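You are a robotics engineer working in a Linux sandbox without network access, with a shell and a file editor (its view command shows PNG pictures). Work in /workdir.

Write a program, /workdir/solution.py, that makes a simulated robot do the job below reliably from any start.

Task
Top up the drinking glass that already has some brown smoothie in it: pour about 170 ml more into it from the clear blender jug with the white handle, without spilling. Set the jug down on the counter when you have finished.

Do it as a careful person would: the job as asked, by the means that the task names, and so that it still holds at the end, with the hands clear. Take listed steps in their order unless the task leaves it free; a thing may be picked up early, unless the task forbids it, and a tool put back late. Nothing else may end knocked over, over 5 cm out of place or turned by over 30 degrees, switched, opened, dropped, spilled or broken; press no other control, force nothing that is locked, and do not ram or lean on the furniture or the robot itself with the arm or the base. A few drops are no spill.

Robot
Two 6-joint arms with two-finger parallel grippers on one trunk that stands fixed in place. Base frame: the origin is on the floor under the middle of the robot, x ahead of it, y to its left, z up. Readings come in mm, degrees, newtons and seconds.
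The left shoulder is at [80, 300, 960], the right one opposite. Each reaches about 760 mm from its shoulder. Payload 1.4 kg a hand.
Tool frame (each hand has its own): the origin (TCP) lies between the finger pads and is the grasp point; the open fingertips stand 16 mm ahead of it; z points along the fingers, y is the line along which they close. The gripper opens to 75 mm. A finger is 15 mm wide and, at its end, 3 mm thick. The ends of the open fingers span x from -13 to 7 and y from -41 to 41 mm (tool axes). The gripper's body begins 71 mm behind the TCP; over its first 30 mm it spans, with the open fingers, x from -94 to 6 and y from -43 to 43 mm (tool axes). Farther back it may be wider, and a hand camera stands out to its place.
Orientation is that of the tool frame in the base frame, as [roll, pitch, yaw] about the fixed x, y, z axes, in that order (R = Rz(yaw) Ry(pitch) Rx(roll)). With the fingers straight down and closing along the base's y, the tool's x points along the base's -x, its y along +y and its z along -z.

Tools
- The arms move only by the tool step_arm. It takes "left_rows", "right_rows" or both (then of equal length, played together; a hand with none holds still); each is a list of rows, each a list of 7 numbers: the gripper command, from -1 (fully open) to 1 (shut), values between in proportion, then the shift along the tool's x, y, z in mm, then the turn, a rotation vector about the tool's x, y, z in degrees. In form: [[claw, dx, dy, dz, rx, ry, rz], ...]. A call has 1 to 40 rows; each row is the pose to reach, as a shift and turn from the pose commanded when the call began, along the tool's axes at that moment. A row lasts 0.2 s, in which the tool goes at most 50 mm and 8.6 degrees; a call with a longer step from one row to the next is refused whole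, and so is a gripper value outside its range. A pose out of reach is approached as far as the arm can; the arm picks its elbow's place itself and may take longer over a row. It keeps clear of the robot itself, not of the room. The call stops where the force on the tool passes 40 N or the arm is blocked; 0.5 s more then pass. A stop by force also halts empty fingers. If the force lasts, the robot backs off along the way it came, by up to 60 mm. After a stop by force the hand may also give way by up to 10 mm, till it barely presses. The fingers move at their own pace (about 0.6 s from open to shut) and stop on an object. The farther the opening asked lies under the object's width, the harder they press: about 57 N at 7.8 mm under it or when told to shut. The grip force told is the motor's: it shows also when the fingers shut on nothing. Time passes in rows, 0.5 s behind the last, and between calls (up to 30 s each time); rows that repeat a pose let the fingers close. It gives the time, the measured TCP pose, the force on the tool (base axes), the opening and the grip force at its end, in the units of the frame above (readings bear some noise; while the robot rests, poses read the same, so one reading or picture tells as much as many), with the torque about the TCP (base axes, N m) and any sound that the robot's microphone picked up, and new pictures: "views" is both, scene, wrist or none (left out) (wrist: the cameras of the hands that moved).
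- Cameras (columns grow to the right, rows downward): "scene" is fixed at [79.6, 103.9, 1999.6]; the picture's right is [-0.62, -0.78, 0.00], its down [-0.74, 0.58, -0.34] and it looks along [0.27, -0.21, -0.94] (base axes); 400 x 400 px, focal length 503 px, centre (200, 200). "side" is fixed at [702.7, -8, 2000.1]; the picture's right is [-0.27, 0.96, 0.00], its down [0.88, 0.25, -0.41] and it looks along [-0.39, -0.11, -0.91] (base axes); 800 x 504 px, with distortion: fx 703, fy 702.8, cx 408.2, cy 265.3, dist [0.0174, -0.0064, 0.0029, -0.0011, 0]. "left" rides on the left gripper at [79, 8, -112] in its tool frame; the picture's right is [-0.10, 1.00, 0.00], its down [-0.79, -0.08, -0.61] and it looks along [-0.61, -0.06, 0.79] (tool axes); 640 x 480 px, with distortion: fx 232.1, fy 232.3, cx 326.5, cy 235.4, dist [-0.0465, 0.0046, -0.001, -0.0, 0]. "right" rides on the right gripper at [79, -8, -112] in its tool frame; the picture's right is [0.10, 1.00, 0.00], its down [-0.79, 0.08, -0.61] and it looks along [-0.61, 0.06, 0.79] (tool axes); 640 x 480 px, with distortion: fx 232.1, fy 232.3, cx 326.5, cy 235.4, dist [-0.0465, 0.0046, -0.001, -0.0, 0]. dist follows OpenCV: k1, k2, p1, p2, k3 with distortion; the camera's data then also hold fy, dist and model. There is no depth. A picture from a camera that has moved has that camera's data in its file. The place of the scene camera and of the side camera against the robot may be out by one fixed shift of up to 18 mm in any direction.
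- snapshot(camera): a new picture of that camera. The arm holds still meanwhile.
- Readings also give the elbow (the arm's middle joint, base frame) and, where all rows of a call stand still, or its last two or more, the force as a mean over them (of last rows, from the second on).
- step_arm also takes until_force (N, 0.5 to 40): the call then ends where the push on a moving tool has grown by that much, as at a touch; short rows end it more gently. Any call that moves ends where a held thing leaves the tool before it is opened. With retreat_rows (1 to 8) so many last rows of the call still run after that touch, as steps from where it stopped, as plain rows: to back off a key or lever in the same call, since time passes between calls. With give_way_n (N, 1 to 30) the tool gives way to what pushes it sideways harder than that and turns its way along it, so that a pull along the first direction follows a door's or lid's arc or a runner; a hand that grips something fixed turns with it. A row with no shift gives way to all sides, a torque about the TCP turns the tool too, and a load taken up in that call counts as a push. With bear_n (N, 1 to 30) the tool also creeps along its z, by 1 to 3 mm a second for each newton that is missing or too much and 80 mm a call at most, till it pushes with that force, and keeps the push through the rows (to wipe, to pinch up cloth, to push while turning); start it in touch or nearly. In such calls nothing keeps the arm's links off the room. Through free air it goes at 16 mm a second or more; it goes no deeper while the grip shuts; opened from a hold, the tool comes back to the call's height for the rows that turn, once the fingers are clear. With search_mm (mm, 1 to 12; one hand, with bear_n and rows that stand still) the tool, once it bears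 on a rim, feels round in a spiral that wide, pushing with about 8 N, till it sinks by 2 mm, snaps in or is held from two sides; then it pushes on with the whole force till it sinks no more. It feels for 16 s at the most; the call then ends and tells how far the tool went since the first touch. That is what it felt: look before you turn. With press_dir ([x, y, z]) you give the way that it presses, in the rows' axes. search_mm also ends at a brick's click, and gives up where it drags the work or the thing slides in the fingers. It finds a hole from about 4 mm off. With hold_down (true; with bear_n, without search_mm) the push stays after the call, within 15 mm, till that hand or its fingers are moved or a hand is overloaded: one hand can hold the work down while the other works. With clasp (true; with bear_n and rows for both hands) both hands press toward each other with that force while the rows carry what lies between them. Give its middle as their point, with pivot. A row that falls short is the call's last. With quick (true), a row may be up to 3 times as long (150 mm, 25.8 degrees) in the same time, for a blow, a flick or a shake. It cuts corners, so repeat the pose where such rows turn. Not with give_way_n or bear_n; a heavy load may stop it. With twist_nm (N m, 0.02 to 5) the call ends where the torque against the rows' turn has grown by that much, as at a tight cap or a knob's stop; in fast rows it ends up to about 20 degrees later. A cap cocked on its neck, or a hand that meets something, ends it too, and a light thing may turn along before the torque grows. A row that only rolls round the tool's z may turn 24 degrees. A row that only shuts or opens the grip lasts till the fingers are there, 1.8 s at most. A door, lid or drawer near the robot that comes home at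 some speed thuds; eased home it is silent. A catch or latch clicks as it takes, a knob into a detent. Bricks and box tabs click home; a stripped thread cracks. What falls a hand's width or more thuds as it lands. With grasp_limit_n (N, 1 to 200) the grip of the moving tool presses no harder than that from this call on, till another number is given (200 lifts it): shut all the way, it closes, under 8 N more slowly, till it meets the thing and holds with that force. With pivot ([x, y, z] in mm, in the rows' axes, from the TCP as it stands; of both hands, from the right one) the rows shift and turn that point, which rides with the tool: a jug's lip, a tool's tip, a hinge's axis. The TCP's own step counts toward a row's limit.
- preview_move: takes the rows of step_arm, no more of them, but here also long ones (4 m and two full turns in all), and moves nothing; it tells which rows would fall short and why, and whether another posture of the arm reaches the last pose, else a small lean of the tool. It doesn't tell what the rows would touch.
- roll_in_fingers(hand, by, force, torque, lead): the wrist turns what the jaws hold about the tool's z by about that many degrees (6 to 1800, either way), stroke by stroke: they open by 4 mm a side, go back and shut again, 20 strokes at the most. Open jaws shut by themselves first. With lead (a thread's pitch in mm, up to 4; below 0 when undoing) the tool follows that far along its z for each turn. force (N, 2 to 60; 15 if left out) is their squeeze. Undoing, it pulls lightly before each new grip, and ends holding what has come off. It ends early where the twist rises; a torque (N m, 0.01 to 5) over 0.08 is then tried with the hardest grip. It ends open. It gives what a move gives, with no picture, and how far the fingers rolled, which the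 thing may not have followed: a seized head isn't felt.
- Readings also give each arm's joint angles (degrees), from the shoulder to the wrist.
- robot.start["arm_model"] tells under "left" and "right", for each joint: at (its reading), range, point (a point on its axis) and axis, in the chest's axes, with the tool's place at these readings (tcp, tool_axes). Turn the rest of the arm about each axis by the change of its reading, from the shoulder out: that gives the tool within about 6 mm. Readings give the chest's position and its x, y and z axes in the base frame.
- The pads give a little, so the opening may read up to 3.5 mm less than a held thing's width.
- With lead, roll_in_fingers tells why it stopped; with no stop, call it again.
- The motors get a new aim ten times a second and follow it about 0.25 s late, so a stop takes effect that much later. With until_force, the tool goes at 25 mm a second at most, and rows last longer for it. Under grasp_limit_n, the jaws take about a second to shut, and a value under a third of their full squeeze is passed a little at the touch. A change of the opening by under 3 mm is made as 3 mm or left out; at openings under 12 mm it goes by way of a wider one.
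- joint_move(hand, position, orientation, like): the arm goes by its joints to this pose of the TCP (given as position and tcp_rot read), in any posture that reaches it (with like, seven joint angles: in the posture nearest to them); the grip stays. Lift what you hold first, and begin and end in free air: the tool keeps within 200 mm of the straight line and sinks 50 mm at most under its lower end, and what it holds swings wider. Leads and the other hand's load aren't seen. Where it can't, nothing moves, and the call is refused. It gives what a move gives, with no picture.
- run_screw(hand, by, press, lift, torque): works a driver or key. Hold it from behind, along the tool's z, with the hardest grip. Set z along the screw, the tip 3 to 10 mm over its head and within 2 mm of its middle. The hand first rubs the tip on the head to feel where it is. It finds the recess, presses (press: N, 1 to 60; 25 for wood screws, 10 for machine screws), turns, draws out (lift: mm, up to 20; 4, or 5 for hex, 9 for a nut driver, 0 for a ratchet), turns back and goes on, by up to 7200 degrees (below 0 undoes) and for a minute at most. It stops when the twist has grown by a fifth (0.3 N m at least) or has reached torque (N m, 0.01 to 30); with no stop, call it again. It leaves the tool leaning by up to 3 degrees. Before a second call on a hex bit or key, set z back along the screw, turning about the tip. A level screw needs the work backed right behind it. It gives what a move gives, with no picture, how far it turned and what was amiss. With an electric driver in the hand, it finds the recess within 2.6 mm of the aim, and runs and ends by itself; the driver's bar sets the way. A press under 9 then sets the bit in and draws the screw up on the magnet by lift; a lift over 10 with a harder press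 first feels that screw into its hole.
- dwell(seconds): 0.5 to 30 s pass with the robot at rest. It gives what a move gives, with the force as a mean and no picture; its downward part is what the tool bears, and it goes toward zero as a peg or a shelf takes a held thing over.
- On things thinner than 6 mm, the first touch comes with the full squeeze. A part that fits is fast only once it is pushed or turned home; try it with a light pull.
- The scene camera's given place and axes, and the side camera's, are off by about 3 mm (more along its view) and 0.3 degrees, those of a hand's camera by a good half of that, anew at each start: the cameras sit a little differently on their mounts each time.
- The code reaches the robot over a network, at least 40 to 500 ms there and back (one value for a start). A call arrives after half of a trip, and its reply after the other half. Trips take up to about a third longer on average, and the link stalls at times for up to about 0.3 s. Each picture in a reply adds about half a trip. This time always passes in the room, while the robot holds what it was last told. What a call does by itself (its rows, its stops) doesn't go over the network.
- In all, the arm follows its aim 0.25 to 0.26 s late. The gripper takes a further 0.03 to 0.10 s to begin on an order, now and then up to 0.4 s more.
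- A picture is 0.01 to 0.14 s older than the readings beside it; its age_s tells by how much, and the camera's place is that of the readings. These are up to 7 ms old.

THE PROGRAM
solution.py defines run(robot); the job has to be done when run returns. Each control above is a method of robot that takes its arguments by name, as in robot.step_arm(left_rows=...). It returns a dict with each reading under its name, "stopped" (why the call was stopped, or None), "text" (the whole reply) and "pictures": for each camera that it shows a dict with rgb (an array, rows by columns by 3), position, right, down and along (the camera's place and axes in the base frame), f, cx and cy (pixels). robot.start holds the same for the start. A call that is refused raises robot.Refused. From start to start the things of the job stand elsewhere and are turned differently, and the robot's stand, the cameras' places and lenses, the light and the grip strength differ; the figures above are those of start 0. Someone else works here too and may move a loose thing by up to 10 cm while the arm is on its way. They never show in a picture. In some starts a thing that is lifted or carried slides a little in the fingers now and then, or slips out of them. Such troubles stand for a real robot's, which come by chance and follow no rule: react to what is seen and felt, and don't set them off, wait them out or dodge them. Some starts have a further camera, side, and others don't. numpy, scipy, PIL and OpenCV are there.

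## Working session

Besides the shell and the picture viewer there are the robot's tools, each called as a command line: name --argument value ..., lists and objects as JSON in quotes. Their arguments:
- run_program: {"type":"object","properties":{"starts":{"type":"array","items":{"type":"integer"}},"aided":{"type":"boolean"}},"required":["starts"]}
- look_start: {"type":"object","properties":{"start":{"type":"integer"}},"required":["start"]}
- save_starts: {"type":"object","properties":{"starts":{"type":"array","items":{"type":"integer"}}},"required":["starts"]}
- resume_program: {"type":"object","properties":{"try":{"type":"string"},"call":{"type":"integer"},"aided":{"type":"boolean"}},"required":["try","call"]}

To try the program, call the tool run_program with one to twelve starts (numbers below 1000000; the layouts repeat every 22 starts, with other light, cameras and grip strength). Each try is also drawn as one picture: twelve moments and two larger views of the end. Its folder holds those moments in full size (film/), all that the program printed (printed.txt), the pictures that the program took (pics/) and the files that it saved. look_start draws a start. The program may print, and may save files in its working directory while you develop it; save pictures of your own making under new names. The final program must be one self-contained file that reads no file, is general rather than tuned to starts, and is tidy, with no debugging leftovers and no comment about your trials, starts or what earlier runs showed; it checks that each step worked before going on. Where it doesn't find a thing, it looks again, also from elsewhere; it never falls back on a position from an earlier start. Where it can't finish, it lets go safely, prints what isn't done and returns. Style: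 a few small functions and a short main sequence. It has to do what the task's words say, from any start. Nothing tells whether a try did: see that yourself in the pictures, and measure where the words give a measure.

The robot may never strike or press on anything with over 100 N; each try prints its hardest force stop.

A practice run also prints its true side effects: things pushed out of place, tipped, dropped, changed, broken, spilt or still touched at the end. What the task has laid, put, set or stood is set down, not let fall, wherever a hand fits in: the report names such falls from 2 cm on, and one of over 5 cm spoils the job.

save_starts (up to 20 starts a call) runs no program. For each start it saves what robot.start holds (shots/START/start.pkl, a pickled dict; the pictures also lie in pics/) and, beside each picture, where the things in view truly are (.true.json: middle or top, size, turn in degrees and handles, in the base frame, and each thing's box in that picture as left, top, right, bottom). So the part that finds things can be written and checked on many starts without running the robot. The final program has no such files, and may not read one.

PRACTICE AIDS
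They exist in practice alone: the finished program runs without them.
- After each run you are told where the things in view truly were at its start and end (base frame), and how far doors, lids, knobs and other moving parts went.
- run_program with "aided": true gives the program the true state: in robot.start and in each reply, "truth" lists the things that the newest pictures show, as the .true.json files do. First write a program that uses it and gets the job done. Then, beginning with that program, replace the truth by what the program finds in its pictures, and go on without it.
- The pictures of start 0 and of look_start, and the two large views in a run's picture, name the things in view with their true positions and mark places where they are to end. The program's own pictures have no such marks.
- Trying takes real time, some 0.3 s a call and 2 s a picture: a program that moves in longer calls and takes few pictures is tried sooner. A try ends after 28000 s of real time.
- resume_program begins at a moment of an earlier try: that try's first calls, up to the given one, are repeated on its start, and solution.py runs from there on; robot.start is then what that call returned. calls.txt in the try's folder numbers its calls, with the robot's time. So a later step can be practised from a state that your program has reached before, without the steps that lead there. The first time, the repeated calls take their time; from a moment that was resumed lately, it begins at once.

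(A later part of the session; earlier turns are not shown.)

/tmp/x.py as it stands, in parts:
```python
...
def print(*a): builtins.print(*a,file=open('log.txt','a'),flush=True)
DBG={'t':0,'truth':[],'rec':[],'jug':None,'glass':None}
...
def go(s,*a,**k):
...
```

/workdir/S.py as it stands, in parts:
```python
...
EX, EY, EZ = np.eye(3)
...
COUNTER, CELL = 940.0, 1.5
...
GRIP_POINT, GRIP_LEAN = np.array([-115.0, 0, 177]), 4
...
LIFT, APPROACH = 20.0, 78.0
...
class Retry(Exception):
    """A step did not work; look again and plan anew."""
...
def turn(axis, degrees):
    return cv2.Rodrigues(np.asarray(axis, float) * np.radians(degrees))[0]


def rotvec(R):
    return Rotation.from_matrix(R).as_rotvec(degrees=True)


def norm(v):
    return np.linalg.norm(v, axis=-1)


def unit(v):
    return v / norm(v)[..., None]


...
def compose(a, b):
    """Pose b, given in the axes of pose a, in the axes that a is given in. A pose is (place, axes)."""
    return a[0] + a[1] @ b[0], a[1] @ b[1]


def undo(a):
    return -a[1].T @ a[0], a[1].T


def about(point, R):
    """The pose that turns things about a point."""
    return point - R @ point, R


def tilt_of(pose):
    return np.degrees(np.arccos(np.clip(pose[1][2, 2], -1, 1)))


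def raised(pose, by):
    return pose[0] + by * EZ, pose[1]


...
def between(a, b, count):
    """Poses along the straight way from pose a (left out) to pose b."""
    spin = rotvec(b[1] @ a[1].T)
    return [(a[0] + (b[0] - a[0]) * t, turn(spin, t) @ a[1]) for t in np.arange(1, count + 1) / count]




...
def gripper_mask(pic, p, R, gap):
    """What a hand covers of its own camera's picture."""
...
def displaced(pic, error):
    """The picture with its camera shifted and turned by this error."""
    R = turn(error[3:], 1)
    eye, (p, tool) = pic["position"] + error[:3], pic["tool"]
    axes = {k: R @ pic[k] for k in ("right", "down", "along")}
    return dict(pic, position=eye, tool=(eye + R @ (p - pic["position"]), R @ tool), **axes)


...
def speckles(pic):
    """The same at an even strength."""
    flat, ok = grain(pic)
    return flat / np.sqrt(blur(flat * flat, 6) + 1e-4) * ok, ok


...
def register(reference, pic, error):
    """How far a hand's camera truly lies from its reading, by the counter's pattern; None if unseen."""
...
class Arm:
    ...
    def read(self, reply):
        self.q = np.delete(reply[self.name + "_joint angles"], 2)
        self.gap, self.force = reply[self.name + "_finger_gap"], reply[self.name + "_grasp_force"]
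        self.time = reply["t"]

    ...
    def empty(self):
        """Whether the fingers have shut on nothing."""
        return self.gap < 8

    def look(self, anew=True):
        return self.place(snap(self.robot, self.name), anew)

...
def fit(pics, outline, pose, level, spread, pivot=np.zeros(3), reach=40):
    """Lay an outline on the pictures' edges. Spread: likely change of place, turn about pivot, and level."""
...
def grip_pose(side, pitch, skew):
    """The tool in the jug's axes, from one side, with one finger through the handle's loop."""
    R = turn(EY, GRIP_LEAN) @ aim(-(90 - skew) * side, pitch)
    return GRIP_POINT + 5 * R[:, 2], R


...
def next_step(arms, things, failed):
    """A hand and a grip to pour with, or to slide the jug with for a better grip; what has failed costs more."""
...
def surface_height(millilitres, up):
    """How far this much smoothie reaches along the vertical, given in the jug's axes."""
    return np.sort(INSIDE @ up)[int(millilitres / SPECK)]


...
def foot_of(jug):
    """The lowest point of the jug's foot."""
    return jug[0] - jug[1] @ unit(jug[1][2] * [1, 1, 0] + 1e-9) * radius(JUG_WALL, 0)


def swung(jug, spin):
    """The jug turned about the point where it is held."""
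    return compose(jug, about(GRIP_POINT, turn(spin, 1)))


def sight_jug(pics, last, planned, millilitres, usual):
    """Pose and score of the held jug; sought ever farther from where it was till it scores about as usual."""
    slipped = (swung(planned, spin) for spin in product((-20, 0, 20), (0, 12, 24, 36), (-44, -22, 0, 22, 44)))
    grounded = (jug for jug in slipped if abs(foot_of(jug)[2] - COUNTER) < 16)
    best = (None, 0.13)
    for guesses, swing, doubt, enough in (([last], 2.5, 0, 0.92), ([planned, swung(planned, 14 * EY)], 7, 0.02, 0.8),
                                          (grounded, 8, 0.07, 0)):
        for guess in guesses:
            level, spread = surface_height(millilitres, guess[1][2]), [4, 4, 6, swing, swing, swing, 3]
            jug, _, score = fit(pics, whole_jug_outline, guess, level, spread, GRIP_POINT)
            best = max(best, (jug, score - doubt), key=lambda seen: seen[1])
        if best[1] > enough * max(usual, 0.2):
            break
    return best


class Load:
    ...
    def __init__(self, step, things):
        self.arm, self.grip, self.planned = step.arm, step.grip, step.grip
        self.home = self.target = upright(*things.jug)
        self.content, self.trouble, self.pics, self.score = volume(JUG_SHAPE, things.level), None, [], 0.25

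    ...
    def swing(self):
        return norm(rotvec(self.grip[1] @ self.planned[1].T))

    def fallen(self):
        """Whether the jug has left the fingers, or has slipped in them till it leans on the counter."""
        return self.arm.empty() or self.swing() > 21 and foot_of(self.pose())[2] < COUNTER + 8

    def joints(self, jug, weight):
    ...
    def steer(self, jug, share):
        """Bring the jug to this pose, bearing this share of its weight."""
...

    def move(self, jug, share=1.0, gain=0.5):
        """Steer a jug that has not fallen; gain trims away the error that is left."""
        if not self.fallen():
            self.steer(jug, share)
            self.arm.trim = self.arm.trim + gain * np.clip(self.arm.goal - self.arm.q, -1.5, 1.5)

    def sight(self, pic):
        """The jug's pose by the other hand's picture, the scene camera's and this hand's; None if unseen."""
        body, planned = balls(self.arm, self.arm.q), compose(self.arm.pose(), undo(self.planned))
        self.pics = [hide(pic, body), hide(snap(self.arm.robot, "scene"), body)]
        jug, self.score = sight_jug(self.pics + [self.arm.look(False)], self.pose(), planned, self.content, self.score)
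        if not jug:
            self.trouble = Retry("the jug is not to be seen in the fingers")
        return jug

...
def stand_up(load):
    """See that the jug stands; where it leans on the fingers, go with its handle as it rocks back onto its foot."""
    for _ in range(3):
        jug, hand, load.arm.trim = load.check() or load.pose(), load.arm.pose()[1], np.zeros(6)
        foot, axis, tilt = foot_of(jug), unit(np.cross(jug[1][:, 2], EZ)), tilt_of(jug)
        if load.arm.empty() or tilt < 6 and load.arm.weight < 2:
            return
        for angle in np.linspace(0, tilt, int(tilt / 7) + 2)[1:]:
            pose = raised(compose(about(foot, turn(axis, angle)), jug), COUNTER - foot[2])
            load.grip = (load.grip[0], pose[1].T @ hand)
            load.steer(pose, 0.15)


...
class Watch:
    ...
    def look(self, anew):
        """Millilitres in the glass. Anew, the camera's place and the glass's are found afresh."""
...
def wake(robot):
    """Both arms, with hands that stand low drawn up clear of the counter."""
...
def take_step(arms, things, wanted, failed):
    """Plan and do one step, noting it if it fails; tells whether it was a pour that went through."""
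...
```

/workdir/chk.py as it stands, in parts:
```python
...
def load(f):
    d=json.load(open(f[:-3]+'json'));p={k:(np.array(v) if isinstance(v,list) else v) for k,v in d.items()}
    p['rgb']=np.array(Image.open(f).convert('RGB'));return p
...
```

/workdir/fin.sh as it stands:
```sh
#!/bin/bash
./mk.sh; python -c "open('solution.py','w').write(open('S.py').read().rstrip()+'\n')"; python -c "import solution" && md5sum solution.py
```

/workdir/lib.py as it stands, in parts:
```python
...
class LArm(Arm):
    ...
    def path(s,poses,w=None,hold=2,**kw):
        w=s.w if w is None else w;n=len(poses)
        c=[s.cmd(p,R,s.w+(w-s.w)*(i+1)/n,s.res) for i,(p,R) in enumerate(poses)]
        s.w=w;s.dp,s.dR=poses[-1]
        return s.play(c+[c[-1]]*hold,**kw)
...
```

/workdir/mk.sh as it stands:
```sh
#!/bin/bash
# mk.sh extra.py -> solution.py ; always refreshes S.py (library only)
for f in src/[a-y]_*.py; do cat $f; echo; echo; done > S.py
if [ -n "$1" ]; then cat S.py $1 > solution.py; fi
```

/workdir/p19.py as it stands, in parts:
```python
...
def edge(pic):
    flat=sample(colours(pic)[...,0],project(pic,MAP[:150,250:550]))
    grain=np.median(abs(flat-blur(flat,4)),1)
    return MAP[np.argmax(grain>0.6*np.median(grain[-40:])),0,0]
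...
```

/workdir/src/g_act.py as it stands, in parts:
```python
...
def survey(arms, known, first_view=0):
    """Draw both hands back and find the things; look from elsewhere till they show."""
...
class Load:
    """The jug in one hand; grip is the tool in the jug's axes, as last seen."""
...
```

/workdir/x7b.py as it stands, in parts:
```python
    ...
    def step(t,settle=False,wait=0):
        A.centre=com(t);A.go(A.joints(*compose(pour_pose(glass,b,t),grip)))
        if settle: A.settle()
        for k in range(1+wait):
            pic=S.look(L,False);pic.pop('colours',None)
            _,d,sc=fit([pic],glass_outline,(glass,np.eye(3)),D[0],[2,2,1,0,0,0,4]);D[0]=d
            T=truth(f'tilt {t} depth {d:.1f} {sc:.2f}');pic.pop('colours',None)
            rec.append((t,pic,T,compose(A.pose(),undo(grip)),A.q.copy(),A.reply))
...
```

```bash
cd /workdir && ls runs/061_start683748/pics | grep png | sed -n '38,75p' | tr '\n' ' '; cat > x10.py <<'E'
from chk import *
np.set_printoptions(precision=1,suppress=True,linewidth=200)
d='runs/061_start683748/pics/'
ref=speckles(load(d+'000_scene.png'))
def raw(f,gap):
    p=load(d+f);s=1 if 'left' in f else -1
    C=np.array([[-0.10*s,1,0],[-0.79,-0.08*s,-0.61],[-0.61,-0.06*s,0.79]])
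    U,_,V=np.linalg.svd(np.array([p['right'],p['down'],p['along']]).T@C);R=U@V
    t=p['position']-R@[79,8*s,-112]
    p=dict(p,tool=(t,R),hidden=gripper_mask(p,t,R,gap))
    for nod in (0,3,-3,6,-6):
        e=register(ref,p,np.r_[0,0,0,nod*p['right']])
        if e is not None: return displaced(p,e)
    print('unplaced',f);return p
grip=grip_pose(1,10,0)
for r,s,l in (('073_right.png','075_scene.png','076_left.png'),('095_right.png','096_scene.png','097_left.png'),('102_right.png','103_scene.png','104_left.png')):
    if not os.path.exists(d+r): r=sorted(f for f in os.listdir(d) if f.endswith('right.png') and f<s)[-1]
    if not os.path.exists(d+l): l=sorted(f for f in os.listdir(d) if f.endswith('left.png') and f>s)[0]
    pics=[raw(r,75),load(d+s),raw(l,17)]
    planned=compose(pics[2]['tool'],undo(grip));out=[]
    for spin in product((-20,0,20,40),(0,15,30,45),(-66,-44,-22,0,22)):
        g=swung(planned,spin)
        j,_,sc=fit(pics,whole_jug_outline,g,surface_height(490,g[1][2]),[4,4,6,8,8,8,3],GRIP_POINT)
        out.append((round(sc,2),spin,rotvec(planned[1].T@j[1]),round(tilt_of(j)),foot_of(j),foot_of(g)[2].round()))
    print(r,s,l,round(tilt_of(planned)),planned[0])
    for o in sorted(out,key=lambda o:-o[0])[:5]: print(*o)
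E
python x10.py; grep -h -E "check|lip" runs/0[3-6]*/log.txt | python -c "
import sys,re,numpy as np
seen=set()
for l in sys.stdin:
    v=re.findall(r'\[([-\d. ]+)\]',l)
    try: s=np.array((v[1] if ' check ' in l and ',' in l.split(']')[0] else v[2] if ' check ' in l else v[-1]).split(),float)
    except: continue
    if len(s)==3 and np.linalg.norm(s)>35: seen.add(tuple((s/8).round().astype(int)*8))
print(sorted(tuple(map(int,s)) for s in seen))"
```

```text
085_right.png 087_scene.png 088_left.png 090_right.png 092_scene.png 093_left.png 095_right.png 096_scene.png 097_left.png 102_right.png 103_scene.png 104_left.png 106_right.png 107_scene.png 108_left.png 114_right.png 115_scene.png 116_left.png 121_right.png 122_scene.png 123_left.png 135_left.png 136_right.png 137_scene.png 145_left.png 146_right.png 147_scene.png 153_left.png 154_right.png 155_scene.png 158_left.png 159_right.png 161_scene.png 169_left.png 170_right.png 171_scene.png 177_left.png 178_right.png unplaced 076_left.png
074_right.png 075_scene.png 076_left.png 10 [444.3  19.8 971.7]
0.3 (20, 0, 0) [10.1  3.3 -3.2] 1 [469.6  24.8 956.3] 963.0
0.29 (20, 15, 0) [10.2  2.7 -3.2] 1 [458.2  -7.  957.9] 932.0
0.27 (20, 0, 22) [ 9.   6.5 -4.3] 4 [459.6  48.5 952.8] 963.0
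0.26 (0, 0, 0) [ 7.9  7.  -3.4] 5 [452.4  55.3 951.1] 963.0
0.26 (0, 0, 22) [ 7.8  6.9 -3.2] 5 [451.6  56.3 951.2] 955.0
unplaced 097_left.png
095_right.png 096_scene.png 097_left.png 12 [421.3  -2.  993.2]
0.23 (0, 15, -22) [ 22.6  22.3 -32.1] 27 [380.7 -15.1 945.4] 964.0
0.23 (20, 15, -44) [ 22.7  22.3 -33.3] 27 [378.7 -14.6 940. ] 960.0
0.23 (20, 15, -22) [ 22.6  22.4 -33.2] 27 [378.6 -14.4 940. ] 956.0
0.23 (20, 30, -22) [ 22.6  22.3 -31.3] 27 [381.5 -15.4 947.3] 940.0
0.23 (20, 30, 0) [ 22.3  22.2 -30.8] 27 [382.5 -15.5 949. ] 940.0
unplaced 104_left.png
102_right.png 103_scene.png 104_left.png 12 [419.6  -1.7 991.9]
0.28 (20, 15, 0) [ 22.4  20.5 -17.6] 27 [373.4 -12.8 937.4] 954.0
0.24 (20, 15, -44) [ 20.6  25.3 -26.3] 30 [370.1 -12.2 936.8] 959.0
0.24 (20, 15, -22) [ 20.7  25.3 -26.2] 30 [370.  -11.9 936.7] 955.0
0.24 (20, 30, -44) [ 20.7  25.4 -26.2] 30 [369.7 -11.8 936.9] 942.0
0.24 (20, 30, -22) [ 20.6  25.4 -26.1] 30 [369.7 -12.  936.9] 939.0
[(-80, -16, 280), (-72, -32, 288), (-72, -24, 280), (-72, 0, 288), (-56, -56, 288), (-56, -48, 272), (-56, -24, 280), (-56, -8, 280), (-48, -24, 256), (-48, -8, 264), (-48, 0, 264), (-40, -24, 256), (-40, -24, 288), (-40, -8, 264), (-32, -16, 264), (-32, -8, 232), (-24, -32, 256), (-24, -16, 192), (-24, -16, 240), (-24, -8, 208), (-24, -8, 240), (-24, 0, 176), (-24, 0, 184), (-24, 0, 208), (-24, 0, 232), (-16, -40, 264), (-16, -24, 240), (-16, -16, 136), (-16, -16, 216), (-16, -8, 208), (-16, 0, 144), (-16, 0, 208), (-8, -56, 280), (-8, -40, 272), (-8, -8, 152), (-8, 0, 120), (-8, 0, 136), (-8, 0, 152), (-8, 0, 160), (-8, 0, 176), (0, -72, 288), (0, -56, 280), (0, -8, 128), (0, -8, 144), (0, -8, 152), (0, -8, 176), (0, 0, -40), (0, 0, 136), (0, 0, 152), (0, 0, 168), (0, 0, 176), (8, 0, -40), (8, 8, -56), (8, 16, -32), (16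, -80, 288), (16, -8, -32), (16, 8, -56), (16, 8, -40), (24, 16, -48), (24, 24, -48), (24, 24, 32), (24, 32, -8), (32, -8, -24), (32, 0, 24), (32, 8, -48), (32, 8, -32), (32, 8, -24), (32, 8, 24), (40, 0, -16), (40, 8, -16)]
```

```bash
cd /workdir && python - <<'E'
def sub(f,a,b):
    s=open(f).read(); assert s.count(a)==1,(f,a,s.count(a)); open(f,'w').write(s.replace(a,b))
f='src/g_act.py'
sub(f,'''def swung(jug, spin):''','''def foot_at(jug, height):
    """The jug with the lowest point of its foot this high over the counter."""
    return raised(jug, COUNTER + height - foot_of(jug)[2])


def rocked(jug, share):
    """A leaning jug, rocked back onto its foot by this share of its tilt."""
    axis = unit(np.cross(jug[1][:, 2], EZ))
    return foot_at(compose(about(foot_of(jug), turn(axis, share * tilt_of(jug))), jug), 0)


def swung(jug, spin):''')
sub(f,'def sight_jug(pics, last, planned, millilitres, usual):','def sight_jug(pics, last, planned, millilitres, usual, edge):')
sub(f,'''    grounded = (jug for jug in slipped if abs(foot_of(jug)[2] - COUNTER) < 16)
''','''    sunk = (jug for jug in slipped if abs(foot_of(jug)[2] - COUNTER) < 16 or foot_of(jug)[0] < edge - 20)
''')
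sub(f,'(grounded, 8, 0.07, 0)','(sunk, 8, 0.07, 0)')
sub(f,'''        self.arm, self.grip, self.planned = step.arm, step.grip, step.grip
''','''        self.arm, self.grip, self.planned, self.edge = step.arm, step.grip, step.grip, things.edge
''')
sub(f,'''    def fallen(self):
        """Whether the jug has left the fingers, or has slipped in them till it leans on the counter."""
        return self.arm.empty() or self.swing() > 21 and foot_of(self.pose())[2] < COUNTER + 8
''','''    def sunk(self):
        """Whether the jug has slipped in the fingers till its foot is down at the counter."""
        return self.swing() > 21 and foot_of(self.pose())[2] < COUNTER + 8

    def fallen(self):
        """Whether the jug has left the fingers, or has sunk where it can be stood up well inside the edge."""
        return self.arm.empty() or self.sunk() and rocked(self.pose(), 1)[0][0] > self.edge + 35
''')
sub(f,'''    def move(self, jug, share=1.0, gain=0.5):
        """Steer a jug that has not fallen; gain trims away the error that is left."""
        if not self.fallen():
            self.steer(jug, share)
''','''    def hoist(self, jug):
        """Lift a jug that has sunk at the counter's edge, and bring it over this pose with its foot well clear."""
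        start = self.pose()
        for pose in [start] + between(start, jug, 3):
            self.steer(foot_at(pose, 45), 1)

    def move(self, jug, share=1.0, gain=0.5):
        """Steer a jug that has not fallen; gain trims away the error that is left."""
        if not self.fallen():
            if self.sunk() and foot_of(jug)[2] > COUNTER + LIFT - 1:
                self.hoist(jug)
            self.steer(jug, share)
''')
sub(f,'''        jug, self.score = sight_jug(self.pics + [self.arm.look(False)], self.pose(), planned, self.content, self.score)
''','''        pics = self.pics + [self.arm.look(False)]
        jug, self.score = sight_jug(pics, self.pose(), planned, self.content, self.score, self.edge)
''')
sub(f,'''        foot, axis, tilt = foot_of(jug), unit(np.cross(jug[1][:, 2], EZ)), tilt_of(jug)
        if load.arm.empty() or tilt < 6 and load.arm.weight < 2:
            return
        for angle in np.linspace(0, tilt, int(tilt / 7) + 2)[1:]:
            pose = raised(compose(about(foot, turn(axis, angle)), jug), COUNTER - foot[2])
''','''        if load.arm.empty() or tilt_of(jug) < 6 and load.arm.weight < 2:
            return
        for share in np.linspace(0, 1, int(tilt_of(jug) / 7) + 2)[1:]:
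            pose = rocked(jug, share)
''')
E
./mk.sh; sed -n '/^def put_down/,/^# Pouring/p' S.py
```

```text
def put_down(load, glass):
    """Take the jug to its home, lower it onto the counter and hand its weight over."""
    load.check()
    for _ in carry(load, glass, raised(load.home, LIFT)):
        pass
    for lift in (10, 4):
        load.move(raised(load.home, lift), 1, 0)
    trim = load.arm.trim
    for share in (0.8, 0.55, 0.3, 0):
        load.arm.trim = share * trim
        load.move(load.home, share, 0)


def stand_up(load):
    """See that the jug stands; where it leans on the fingers, go with its handle as it rocks back onto its foot."""
    for _ in range(3):
        jug, hand, load.arm.trim = load.check() or load.pose(), load.arm.pose()[1], np.zeros(6)
        if load.arm.empty() or tilt_of(jug) < 6 and load.arm.weight < 2:
            return
        for share in np.linspace(0, 1, int(tilt_of(jug) / 7) + 2)[1:]:
            pose = rocked(jug, share)
            load.grip = (load.grip[0], pose[1].T @ hand)
            load.steer(pose, 0.15)


def let_go(arm):
    """Free the handle and draw the fingers straight back from where they are."""
    if not arm.empty():
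        arm.grip(AJAR)
    arm.goal, arm.weight, arm.trim = arm.q, 0.0, np.zeros(6)
    arm.line(*drawn_back(arm.pose(), APPROACH))


# Pouring ------------------------------------------------------------------------------------------
```

```bash
cd /workdir && python - <<'E'
def sub(f,a,b):
    s=open(f).read(); assert s.count(a)==1,(f,a,s.count(a)); open(f,'w').write(s.replace(a,b))
sub('src/g_act.py','if self.sunk() and foot_of(jug)[2] > COUNTER + LIFT - 1:','if self.sunk() and tilt_of(self.pose()) > 12:')
E
cat > emu3.py <<'E'
EM={'n':0,'done':False}
_move=Load.move
_cc=carry_cost
def carry_cost(step,jug,glass,edge): return _cc(step,jug,glass,0)
_hoist=Load.hoist
def hoist(s,jug): print(f"{DBG['t']:.0f} HOIST",rocked(s.pose(),1)[0],s.edge);_hoist(s,jug)
Load.hoist=hoist
def move(s,jug,share=1.0,gain=0.5):
    _move(s,jug,share,gain);a=s.arm
    if share==1 and not EM['done'] and (jug[0]-60*jug[1][:,0])[0]<s.edge+15:
        EM['n']+=1
        if EM['n']==EM.setdefault('at',int(abs(a.robot.start['left_position'][0])*10)%3+1):
            EM['done']=True;rows={a.name+'_rows':[[1,0,0,0,0,0,0]]*4};w=a.weight
            a.robot.step_arm(grasp_limit_n=3,**{a.name+'_rows':[[0.1,0,0,0,0,0,0]]});a.go(a.goal);a.robot.step_arm(**rows);a.go(a.goal);print('EMU at',EM['n'],a.gap,a.force,jug[0],s.edge)
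            a.robot.step_arm(grasp_limit_n=200,**rows);a.go(a.goal)
Load.move=move
def _run(robot):
    arms=wake(robot);things=survey(arms,None);failed=[]
    for _ in range(4):
        take_step(arms,things,170,failed)
        things=survey(arms,things)
        if EM['done']: next_step(arms,things,failed);return
def pour(*a): raise Retry('test ends')
E
cat dbg.py emu3.py > /tmp/x.py; ./mk.sh /tmp/x.py; python -c "print([s%22 for s in (187890,390475,87374,514432,380878,1000*22+10,1001*22+10,1002*22+19)])"
```

```text
[10, 19, 12, 6, 14, 10, 10, 19]
```

run_program --starts '[187890,390475,87374,514432,380878,22010]' --aided true

```text
start 187890: the program ran to its end; ended at 154 s after 108 calls; force stops 0; side effects: jug tipped; jug on the floor; spilled 236 ml or g; something was spilt; picture: runs/063_start187890/film.png
truly, at the start (base frame, mm): blender jug middle [489.0, -174.0, 1063.0], turned 2.0 degrees; patterned glass middle [557.0, 82.0, 997.0], turned -6.0 degrees; top left drawer middle [624.0, 445.0, 813.0], slid to 0.0 (shut 0.0, open 475.0); pulse button middle [653.0, 540.0, 986.0], slid to -0.0 (shut 0.0, open 4.0)
truly, at the end (base frame, mm): blender jug middle [185.0, -235.0, 71.0], turned -156.0 degrees; patterned glass middle [557.0, 82.0, 997.0], turned -6.0 degrees
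truly, parts that move: top left drawer slides from 0 (shut) to 475 (open) mm: 0 at the start, 0 to 0 on the way, 0 at the end; pulse button slides from 0 (shut) to 4 (open) mm: -0 at the start, -0 to -0 on the way, -0 at the end

start 390475: the program ran to its end; ended at 109 s after 114 calls; force stops 0; side effects: none; picture: runs/063_start390475/film.png
truly, at the start (base frame, mm): blender jug middle [550.0, -117.0, 1063.0], turned 7.0 degrees; patterned glass middle [524.0, 96.0, 997.0], turned -57.0 degrees; pulse button middle [603.0, 490.0, 986.0], slid to -0.0 (shut 0.0, open 4.0); top left drawer middle [574.0, 395.0, 813.0], slid to 0.0 (shut 0.0, open 475.0); blender speed dial middle [597.0, 550.0, 993.0], turned to 0.0 degrees (shut 0.0, open 135.0); spinach leaf middle [643.0, -463.0, 960.0], turned -101.0 degrees; spinach leaf middle [656.0, -586.0, 958.0], turned -124.0 degrees
truly, at the end (base frame, mm): blender jug middle [369.0, 20.0, 1063.0], turned 6.0 degrees; patterned glass middle [524.0, 96.0, 997.0], turned -57.0 degrees; pulse button middle [603.0, 490.0, 986.0], slid to -0.0 (shut 0.0, open 4.0); kitchen light dimmer knob middle [50.0, 682.0, 1243.0], turned to 270.0 degrees (shut 0.0, open 270.0); blender speed dial middle [597.0, 550.0, 993.0], turned to 0.0 degrees (shut 0.0, open 135.0); spinach leaf middle [643.0, -463.0, 960.0], turned -101.0 degrees
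truly, parts that move: pulse button slides from 0 (shut) to 4 (open) mm: -0 at the start, -0 to -0 on the way, -0 at the end; top left drawer slides from 0 (shut) to 475 (open) mm: 0 at the start, 0 to 0 on the way, 0 at the end; blender speed dial turns from 0 (shut) to 135 (open) degrees: 0 at the start, 0 to 0 on the way, 0 at the end; kitchen light dimmer knob turns from 0 (shut) to 270 (open) degrees: 270 at the start, 270 to 270 on the way, 270 at the end

start 87374: the program ran to its end; ended at 149 s after 162 calls; force stops 1, the hardest at 40 N; side effects: jug tipped; jug on the floor; spilled 169 ml or g; something was spilt; picture: runs/063_start87374/film.png
truly, at the start (base frame, mm): blender jug middle [615.0, -85.0, 1063.0], turned 15.0 degrees; patterned glass middle [547.0, 169.0, 997.0], turned 123.0 degrees; top left drawer middle [624.0, 445.0, 813.0], slid to 0.0 (shut 0.0, open 475.0); pulse button middle [653.0, 540.0, 986.0], slid to -0.0 (shut 0.0, open 4.0)
truly, at the end (base frame, mm): blender jug middle [327.0, -12.0, 68.0], turned -97.0 degrees; patterned glass middle [547.0, 169.0, 997.0], turned 123.0 degrees
truly, parts that move: top left drawer slides from 0 (shut) to 475 (open) mm: 0 at the start, 0 to 0 on the way, 0 at the end; pulse button slides from 0 (shut) to 4 (open) mm: -0 at the start, -0 to -0 on the way, -0 at the end

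start 514432: the program ran to its end; ended at 222 s after 183 calls; force stops 0; side effects: jug tipped; spilled 136 ml or g; jug is still touched; something was spilt; picture: runs/063_start514432/film.png
truly, at the start (base frame, mm): blender jug middle [499.0, -85.0, 1063.0], turned -112.0 degrees; patterned glass middle [467.0, 123.0, 997.0], turned -110.0 degrees; top left drawer middle [574.0, 495.0, 813.0], slid to 0.0 (shut 0.0, open 475.0); pulse button middle [603.0, 590.0, 986.0], slid to -0.0 (shut 0.0, open 4.0); spinach leaf middle [643.0, -363.0, 960.0], turned -101.0 degrees; dish cloth middle [465.0, -828.0, 941.0], its own corners [[350.0, -784.0, 941.0], [351.0, -785.0, 943.0], [569.0, -769.0, 943.0], [569.0, -767.0, 941.0]], 52% lying open
truly, at the end (base frame, mm): blender jug middle [191.0, 20.0, 895.0], turned -71.0 degrees; patterned glass middle [467.0, 123.0, 997.0], turned -110.0 degrees; spinach leaf middle [643.0, -363.0, 960.0], turned -101.0 degrees; pulse button middle [603.0, 590.0, 986.0], slid to -0.0 (shut 0.0, open 4.0)
truly, parts that move: top left drawer slides from 0 (shut) to 475 (open) mm: 0 at the start, 0 to 0 on the way, 0 at the end; pulse button slides from 0 (shut) to 4 (open) mm: -0 at the start, -0 to -0 on the way, -0 at the end

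start 380878: the program ran to its end; ended at 97 s after 109 calls; force stops 0; side effects: none; picture: runs/063_start380878/film.png
truly, at the start (base frame, mm): blender jug middle [594.0, -164.0, 1063.0], turned -105.0 degrees; patterned glass middle [587.0, 124.0, 997.0], turned -7.0 degrees; top left drawer middle [624.0, 445.0, 813.0], slid to 0.0 (shut 0.0, open 475.0); pulse button middle [653.0, 540.0, 986.0], slid to -0.0 (shut 0.0, open 4.0)
truly, at the end (base frame, mm): blender jug middle [396.0, 63.0, 1063.0], turned -6.0 degrees; patterned glass middle [587.0, 124.0, 997.0], turned -7.0 degrees
truly, parts that move: top left drawer slides from 0 (shut) to 475 (open) mm: 0 at the start, 0 to 0 on the way, 0 at the end; pulse button slides from 0 (shut) to 4 (open) mm: -0 at the start, -0 to -0 on the way, -0 at the end

start 22010: the program ran to its end; ended at 90 s after 78 calls; force stops 0; side effects: none; picture: runs/063_start22010/film.png
truly, at the start (base frame, mm): blender jug middle [489.0, -174.0, 1063.0], turned 2.0 degrees; patterned glass middle [557.0, 82.0, 997.0], turned -6.0 degrees; top left drawer middle [624.0, 445.0, 813.0], slid to 0.0 (shut 0.0, open 475.0); pulse button middle [653.0, 540.0, 986.0], slid to -0.0 (shut 0.0, open 4.0)
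truly, at the end (base frame, mm): blender jug middle [394.0, -97.0, 1063.0], turned 26.0 degrees; patterned glass middle [557.0, 82.0, 997.0], turned -6.0 degrees
truly, parts that move: top left drawer slides from 0 (shut) to 475 (open) mm: 0 at the start, 0 to 0 on the way, 0 at the end; pulse button slides from 0 (shut) to 4 (open) mm: -0 at the start, -0 to -0 on the way, -0 at the end
```

```bash
cd /workdir && ./fin.sh; for d in runs/063*; do echo "== $d"; grep -B1 -A14 "EMU" $d/log.txt | cut -c1-175 | sed 's/  */ /g'; done
```

```text
75b7b5f4727628d18e1e70265d0cf560  solution.py
== runs/063_start187890
heard: thud, thud
EMU at 1 0.0 32.1 [ 439. -115.9 960. ] 370.5
83 sight None [0.07, 0.05, 0.04, 0.08] true yaw -156.0 tilt 73 [185.0, -235.0, 71.0]
86 sight None [0.07, 0.07, 0.03, 0.08] true yaw -156.0 tilt 73 [185.0, -235.0, 71.0]
90 sight None [0.06, 0.06, 0.05, 0.09] true yaw -156.0 tilt 73 [185.0, -235.0, 71.0]
Looking again: the jug is not to be seen in the fingers
98 find 3 [0.21, 0.2, 0.19] 0.46 None true yaw -156.0 tilt 73 [185.0, -235.0, 71.0] [557. 82. 940.]
106 find 3 [0.22, 0.19, 0.19] 0.43 None true yaw -156.0 tilt 73 [185.0, -235.0, 71.0] [557. 82. 940.]
120 find 3 [0.19, 0.19, 0.16] 0.47 None true yaw -156.0 tilt 73 [185.0, -235.0, 71.0] [557. 82. 940.]
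130 find 3 [0.19, 0.17, 0.17] 0.47 None true yaw -156.0 tilt 73 [185.0, -235.0, 71.0] [557. 82. 940.]
138 find 3 [0.19, 0.17, 0.17] 0.43 None true yaw -156.0 tilt 73 [185.0, -235.0, 71.0] [557. 82. 940.]
151 find 3 [0.2, 0.19, 0.17] 0.47 None true yaw -156.0 tilt 73 [185.0, -235.0, 71.0] [557. 82. 940.]
<run_path>.GiveUp: the jug and the glass are not both seen standing on the counter ['run', '_run', 'survey'] [0.35, 0.13]
END 151.4 glass +0 jug -0
MEM 179
== runs/063_start22010
62 check [0.21] gap 16.8 [-1.2 6.6 6.9] [-1.4 2.1 7.4] err [-8.8 2. -0.1] [0.4 2.2 0.6] 1
EMU at 2 0.0 39.4 [435.7 -70.4 960. ] 388.5
75 sight None [0.1, 0.08, 0.11] true yaw 26.0 tilt 0 [394.0, -97.0, 1063.0]
78 sight None [0.1, 0.08, 0.06] true yaw 26.0 tilt 0 [394.0, -97.0, 1063.0]
81 sight None [0.1, 0.09, 0.12] true yaw 26.0 tilt 0 [394.0, -97.0, 1063.0]
Looking again: the jug is not to be seen in the fingers
88 find 3 [0.39, 0.27, 0.26] 0.37 [425.6 -83.4 25.4] 94.0 [566.3 84.9] 40.6 true yaw 26.0 tilt 0 [394.0, -97.0, 1063.0] [557. 82. 940.]
PLAN L+ p3 s0 POUR 10 (2.77) 
END 87.8 glass +-2 jug --1
MEM 183
== runs/063_start380878
65 check [0.25] gap 17.2 [2. 5.2 3.2] [-7. 2.7 -3.2] err [-3.4 0.5 0.1] [-1.2 1.2 -0.4] 1
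EMU at 3 35.0 4.0 [409.1 59.4 960. ] 364.5
 STOPPED 76.8 stopped in row 4 (right hand): the arm was blocked; the commanded pose is now the measured one
79 check [32, 0.25, 0.26, 0.26] gap 20.2 [ 6.4 0.6 25.9] [-17.8 2.6 13.1] err [-5.9 -2.9 -1.4] [-1.7 2.2 0.5] 9
84 check [0.26] gap 20.2 [ 6.9 0.7 26.6] [-17.8 2.3 13.1] err [-5.2 -3.7 -1.3] [-1.9 1.9 0.2] 9
86 check [0.26] gap 20.2 [ 7. 0.7 26.8] [-17.8 2.2 13.2] err [-5. -3.8 -1.4] [-1.9 1.8 0.3] 9
89 check [0.27] gap 19.6 [ 5.5 -0.7 24.3] [-5.3 0.2 16.6] err [-4.1 -2.5 -2.6] [-1.3 1.7 0.3] 1
Looking again: the jug has slid in the fingers
96 find 3 [0.41, 0.41, 0.28] 0.4 [417.3 59.2 -6.6] 108.8 [585.8 121. ] 40.1 true yaw -6.0 tilt 0 [396.0, 63.0, 1063.0] [587. 124. 940.]
PLAN R- p-12 s0 POUR -10 (3.45) 
END 96.5 glass +-4 jug -4
MEM 180
== runs/063_start390475
58 glass low 0.12 0.28
EMU at 2 34.1 4.3 [379.5 0. 960. ] 324.0
 STOPPED 71.7 stopped in row 4 (left hand): the arm was blocked; the commanded pose is now the measured one
74 check [34, 0.23, 0.26, 0.3] gap 16.5 [ 1.4 19.4 25.2] [ 19. 3.1 -17.8] err [-6.6 3.3 -0.3] [0.3 1.4 0.4] 16
78 check [0.31] gap 16.5 [ 1.7 19.7 26.3] [ 19.1 2.6 -18.4] err [-4.5 3. -0.3] [ 0.6 0.7 -0.1] 16
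80 check [0.31] gap 16.5 [ 1.7 19.4 26.8] [ 19. 2.4 -18.5] err [-3.9 2.9 -0.4] [ 0.4 0.5 -0.1] 16
85 check [0.31] gap 16.6 [-0.9 18.1 27.7] [ 2.2 0.7 -24.5] err [-6.7 1.4 -1.7] [-0.2 1.2 -0.4] 3
Looking again: the jug has slid in the fingers
91 find 3 [0.42, 0.42, 0.29] 0.31 None true yaw 6.0 tilt 0 [369.0, 20.0, 1063.0] [524. 96. 940.]
97 find 3 [0.4, 0.27, 0.26] 0.27 None true yaw 6.0 tilt 0 [369.0, 20.0, 1063.0] [524. 96. 940.]
108 find 3 [0.44, 0.44, 0.29] 0.33 [382.1 11.1 7.2] 97.1 [513.6 84.2] 41.4 true yaw 6.0 tilt 0 [369.0, 20.0, 1063.0] [524. 96. 940.]
PLAN L+ p3 s0 POUR 10 (2.63) 
END 108.2 glass +0 jug --2
MEM 180
== runs/063_start514432
137 check [0.26] gap 16.0 [-0.4 3.8 3. ] [-6.5 0.1 -0.2] err [-4.1 11.6 -0.5] [ 1.5 3.3 -0.5] 4
EMU at 3 0.0 30.2 [334.6 -3.2 960. ] 328.5
149 sight None [19, 0.15, 0.16, 0.17] true yaw -65.0 tilt 20 [271.0, 32.0, 1048.0]
153 sight None [19, 0.15, 0.15, 0.17] true yaw -65.0 tilt 20 [271.0, 32.0, 1048.0]
158 sight None [19, 0.15, 0.17, 0.17] true yaw -65.0 tilt 20 [271.0, 32.0, 1048.0]
Looking again: the jug is not to be seen in the fingers
168 find 3 [0.16, 0.14, 0.12] 0.44 None true yaw -71.0 tilt 72 [191.0, 20.0, 896.0] [467. 123. 940.]
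175 find 3 [0.13, 0.12, 0.12] 0.43 None true yaw -71.0 tilt 72 [191.0, 20.0, 896.0] [467. 123. 940.]
188 find 3 [0.14, 0.13, 0.13] 0.42 None true yaw -71.0 tilt 72 [191.0, 20.0, 896.0] [467. 123. 940.]
199 find 3 [0.12, 0.12, 0.12] 0.43 None true yaw -71.0 tilt 72 [191.0, 20.0, 896.0] [467. 123. 940.]
207 find 3 [0.13, 0.12, 0.11] 0.43 None true yaw -71.0 tilt 72 [191.0, 20.0, 896.0] [467. 123. 940.]
220 find 3 [0.12, 0.12, 0.11] 0.42 None true yaw -71.0 tilt 72 [191.0, 20.0, 895.0] [467. 123. 940.]
<run_path>.GiveUp: the jug and the glass are not both seen standing on the counter ['run', '_run', 'survey'] [0.32, 0.32]
END 219.9 glass +2 jug -2
MEM 190
== runs/063_start87374
51 check [0.3] gap 15.6 [ 6.4 -3.1 11.5] [11.2 -1.6 -9.3] err [ 0.3 3. -1.1] [ 0.2 -0.5 0.5] 3
EMU at 1 35.4 5.6 [446.3 15.3 960. ] 396.0
 STOPPED 57.8 stopped in row 2 (left hand): the held thing left the tool; the commanded pose is now the measured one
60 check [30, 0.31, 0.31, 0.32] gap 18.2 [ 6.6 5.2 24.3] [ 42.1 11.4 -45.2] err [-6.1 4.9 0.2] [-0.6 1.8 2.1] 27
64 check [0.32] gap 18.2 [ 7.3 4.9 25. ] [ 41.8 11. -45.4] err [-5. 4.7 0.1] [-0.7 1.3 2. ] 27
64 HOIST [424.9 37.7 968.5] 396.0
70 sight None [25, 0.1, 0.1, 0.13] true yaw -37.0 tilt 39 [361.0, -42.0, 1046.0]
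75 sight None [25, 0.11, 0.13, 0.14] true yaw -41.0 tilt 42 [371.0, -77.0, 1047.0]
79 sight None [25, 0.1, 0.1, 0.11] true yaw -47.0 tilt 42 [375.0, -127.0, 1050.0]
 STOPPED 82.7 stopped (left hand): the force on the tool passed its limit at 40 N (the readings are from after the stop); the commanded pose is now the measured one
84 sight None [22, 0.09, 0.1, 0.11] true yaw -55.0 tilt 48 [365.0, -158.0, 1028.0]
87 sight None [23, 0.09, 0.1, 0.1] true yaw -55.0 tilt 48 [365.0, -158.0, 1028.0]
92 sight None [25, 0.1, 0.1, 0.1] true yaw -52.0 tilt 55 [323.0, -145.0, 992.0]
97 sight None [27, 0.12, 0.12, 0.12] true yaw -49.0 tilt 51 [314.0, -119.0, 982.0]
 SOUND 103.3 s allow a turn about the tool's z of: [120.0, -110.0]
chest position: [0.1, 0.0, 959.9]
```

```bash
cd /workdir && ls && md5sum solution.py cand_060.py && wc -l src/*.py && cat fin.sh mk.sh
```

```text
S.py
amt.py
cal.py
cand_052.py
cand_060.py
chk.py
d2.py
dbg.py
dev.py
devs.py
e1.py
e2.py
e3.py
e4.py
e5.py
e6.py
emu.py
emu2.py
emu3.py
ev.sh
fin.sh
fit1.py
fit2.py
gaps.py
good_048.py
good_055.py
grid.py
hdr.py
kin0.py
lg.sh
lib.py
mc.py
mc2.py
mc3.py
mc4.py
mc5.py
mc6.py
mc7.py
mc8.py
mk.sh
mkset.py
mkset2.py
mkstate.py
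mont.py
mont2.py
p1.py
p10.py
p11.py
p12.py
p13.py
p14.py
p15.py
p16.py
p17.py
p18.py
p19.py
p2.py
p20.py
p21.py
p22.py
p23.py
p24.py
p25.py
p26.py
p27.py
p28.py
p29.py
p3.py
p30.py
p31.py
p32.py
p33.py
p34.py
p35.py
p36.py
p37.py
p4.py
p40.py
p41.py
p5.py
p6.py
p7.py
p8.py
p9.py
pf.py
pg.py
pg2.py
pics
pk.py
plans.pkl
pm.py
pm0.py
ps.py
ps2.py
reg.py
res1.py
runs
shots
show.py
solution.py
src
src_bak10
src_bak11
src_bak5
src_bak6
src_bak7
src_bak8
src_bak9
src_v1
start0
t1.py
t2.py
t3.py
t4.py
t5.py
t6.py
t7.py
tab.py
v
x1.py
x10.py
x2.py
x3.py
x4.py
x5.py
x6.py
x7.py
x7b.py
x8.py
x9.py
75b7b5f4727628d18e1e70265d0cf560  solution.py
03e01951c6f847e3e9f020fb90cbf897  cand_060.py
  190 src/a_base.py
  127 src/b_cam.py
   96 src/c_arm.py
   74 src/d_plan.py
  203 src/e_see.py
  166 src/f_hold.py
  369 src/g_act.py
   72 src/h_main.py
 1297 total
#!/bin/bash
./mk.sh; python -c "open('solution.py','w').write(open('S.py').read().rstrip()+'\n')"; python -c "import solution" && md5sum solution.py
#!/bin/bash
# mk.sh extra.py -> solution.py ; always refreshes S.py (library only)
for f in src/[a-y]_*.py; do cat $f; echo; echo; done > S.py
if [ -n "$1" ]; then cat S.py $1 > solution.py; fi
```

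```bash
cd /workdir && diff -u -r src_bak11 src
```

```text
diff -u -r src_bak11/f_hold.py src/f_hold.py
--- src_bak11/f_hold.py	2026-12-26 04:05:41.102619689 +0000
+++ src/f_hold.py	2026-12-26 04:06:03.484368345 +0000
@@ -91,13 +91,15 @@
     return [(glass + r * heading(angle) + z * EZ, R) for (r, angle, z), (_, R) in zip(curve, between(a, b, count))]
 
 
-def carry_cost(step, jug, glass):
-    """Cost of carrying the jug from its place to where the pour begins."""
+def carry_cost(step, jug, glass, edge):
+    """Cost of carrying the jug to where the pour begins. Should it slip, there ought to be counter under it."""
     swing = abs(bearing(jug - glass) % 360 - (step.yaw + 180))
     way = [upright(*jug, LIFT + 10)] + way_round(glass, upright(*jug, LIFT), pour_pose(glass, step.yaw, 0), 8)
     if swing > 135 or min(post_room(placed(pose, JUG_BALLS), glass_post(glass)) for pose in way) < 18:
         return np.inf
-    return penalty(margin(step.arm, step.grip, way, glass)) + (swing / 110) ** 2
+    overhang = [max(0, edge + 50 - (p - 60 * R[:, 0])[0]) for p, R in way]
+    risk = (np.mean(overhang) + overhang[-1]) / 40
+    return penalty(margin(step.arm, step.grip, way, glass)) + (swing / 110) ** 2 + risk
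 
 
 def best_plan(holds, things, place):
@@ -111,7 +113,7 @@
             cost = hold.cost + penalty(safe[i])
             for step in pours:
                 if cost + step.cost < best[i].cost:
-                    step = step._replace(cost=cost + step.cost + carry_cost(step, jugs[i], glass))
+                    step = step._replace(cost=cost + step.cost + carry_cost(step, jugs[i], glass, things.edge))
                     best[i] = min(best[i], step, key=lambda s: s.cost)
             for way in (1, -1):
                 for k in takewhile(lambda k: ring[k] > 0, (i + way * np.arange(30)) % len(ring)):
diff -u -r src_bak11/g_act.py src/g_act.py
--- src_bak11/g_act.py	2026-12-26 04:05:41.102648129 +0000
+++ src/g_act.py	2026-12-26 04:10:20.617285479 +0000
@@ -98,18 +98,29 @@
     return jug[0] - jug[1] @ unit(jug[1][2] * [1, 1, 0] + 1e-9) * radius(JUG_WALL, 0)
 
 
+def foot_at(jug, height):
+    """The jug with the lowest point of its foot this high over the counter."""
+    return raised(jug, COUNTER + height - foot_of(jug)[2])
+
+
+def rocked(jug, share):
+    """A leaning jug, rocked back onto its foot by this share of its tilt."""
+    axis = unit(np.cross(jug[1][:, 2], EZ))
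+    return foot_at(compose(about(foot_of(jug), turn(axis, share * tilt_of(jug))), jug), 0)
+
+
 def swung(jug, spin):
     """The jug turned about the point where it is held."""
     return compose(jug, about(GRIP_POINT, turn(spin, 1)))
 
 
-def sight_jug(pics, last, planned, millilitres, usual):
+def sight_jug(pics, last, planned, millilitres, usual, edge):
     """Pose and score of the held jug; sought ever farther from where it was till it scores about as usual."""
     slipped = (swung(planned, spin) for spin in product((-20, 0, 20), (0, 12, 24, 36), (-44, -22, 0, 22, 44)))
-    grounded = (jug for jug in slipped if abs(foot_of(jug)[2] - COUNTER) < 16)
+    sunk = (jug for jug in slipped if abs(foot_of(jug)[2] - COUNTER) < 16 or foot_of(jug)[0] < edge - 20)
     best = (None, 0.13)
     for guesses, swing, doubt, enough in (([last], 2.5, 0, 0.92), ([planned, swung(planned, 14 * EY)], 7, 0.02, 0.8),
-                                          (grounded, 8, 0.07, 0)):
+                                          (sunk, 8, 0.07, 0)):
         for guess in guesses:
             level, spread = surface_height(millilitres, guess[1][2]), [4, 4, 6, swing, swing, swing, 3]
             jug, _, score = fit(pics, whole_jug_outline, guess, level, spread, GRIP_POINT)
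@@ -123,7 +134,7 @@
     """The jug in one hand; grip is the tool in the jug's axes, as last seen."""
 
     def __init__(self, step, things):
-        self.arm, self.grip, self.planned = step.arm, step.grip, step.grip
+        self.arm, self.grip, self.planned, self.edge = step.arm, step.grip, step.grip, things.edge
         self.home = self.target = upright(*things.jug)
         self.content, self.trouble, self.pics, self.score = volume(JUG_SHAPE, things.level), None, [], 0.25
 
@@ -133,9 +144,13 @@
     def swing(self):
         return norm(rotvec(self.grip[1] @ self.planned[1].T))
 
+    def sunk(self):
+        """Whether the jug has slipped in the fingers till its foot is down at the counter."""
+        return self.swing() > 21 and foot_of(self.pose())[2] < COUNTER + 8
+
     def fallen(self):
-        """Whether the jug has left the fingers, or has slipped in them till it leans on the counter."""
-        return self.arm.empty() or self.swing() > 21 and foot_of(self.pose())[2] < COUNTER + 8
+        """Whether the jug has left the fingers, or has sunk where it can be stood up well inside the edge."""
+        return self.arm.empty() or self.sunk() and rocked(self.pose(), 1)[0][0] > self.edge + 35
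 
     def joints(self, jug, weight):
         """Joint angles for this pose; at the joints' limits the jug's turn gives way first, its place last."""
@@ -157,9 +172,17 @@
         except Retry as trouble:
             self.trouble = trouble
 
+    def hoist(self, jug):
+        """Lift a jug that has sunk at the counter's edge, and bring it over this pose with its foot well clear."""
+        start = self.pose()
+        for pose in [start] + between(start, jug, 3):
+            self.steer(foot_at(pose, 45), 1)
+
     def move(self, jug, share=1.0, gain=0.5):
         """Steer a jug that has not fallen; gain trims away the error that is left."""
         if not self.fallen():
+            if self.sunk() and tilt_of(self.pose()) > 12:
+                self.hoist(jug)
             self.steer(jug, share)
             self.arm.trim = self.arm.trim + gain * np.clip(self.arm.goal - self.arm.q, -1.5, 1.5)
 
@@ -167,7 +190,8 @@
         """The jug's pose by the other hand's picture, the scene camera's and this hand's; None if unseen."""
         body, planned = balls(self.arm, self.arm.q), compose(self.arm.pose(), undo(self.planned))
         self.pics = [hide(pic, body), hide(snap(self.arm.robot, "scene"), body)]
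-        jug, self.score = sight_jug(self.pics + [self.arm.look(False)], self.pose(), planned, self.content, self.score)
+        pics = self.pics + [self.arm.look(False)]
+        jug, self.score = sight_jug(pics, self.pose(), planned, self.content, self.score, self.edge)
         if not jug:
             self.trouble = Retry("the jug is not to be seen in the fingers")
         return jug
@@ -241,11 +265,10 @@
     """See that the jug stands; where it leans on the fingers, go with its handle as it rocks back onto its foot."""
     for _ in range(3):
         jug, hand, load.arm.trim = load.check() or load.pose(), load.arm.pose()[1], np.zeros(6)
-        foot, axis, tilt = foot_of(jug), unit(np.cross(jug[1][:, 2], EZ)), tilt_of(jug)
-        if load.arm.empty() or tilt < 6 and load.arm.weight < 2:
+        if load.arm.empty() or tilt_of(jug) < 6 and load.arm.weight < 2:
             return
-        for angle in np.linspace(0, tilt, int(tilt / 7) + 2)[1:]:
-            pose = raised(compose(about(foot, turn(axis, angle)), jug), COUNTER - foot[2])
+        for share in np.linspace(0, 1, int(tilt_of(jug) / 7) + 2)[1:]:
+            pose = rocked(jug, share)
             load.grip = (load.grip[0], pose[1].T @ hand)
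             load.steer(pose, 0.15)
 
```

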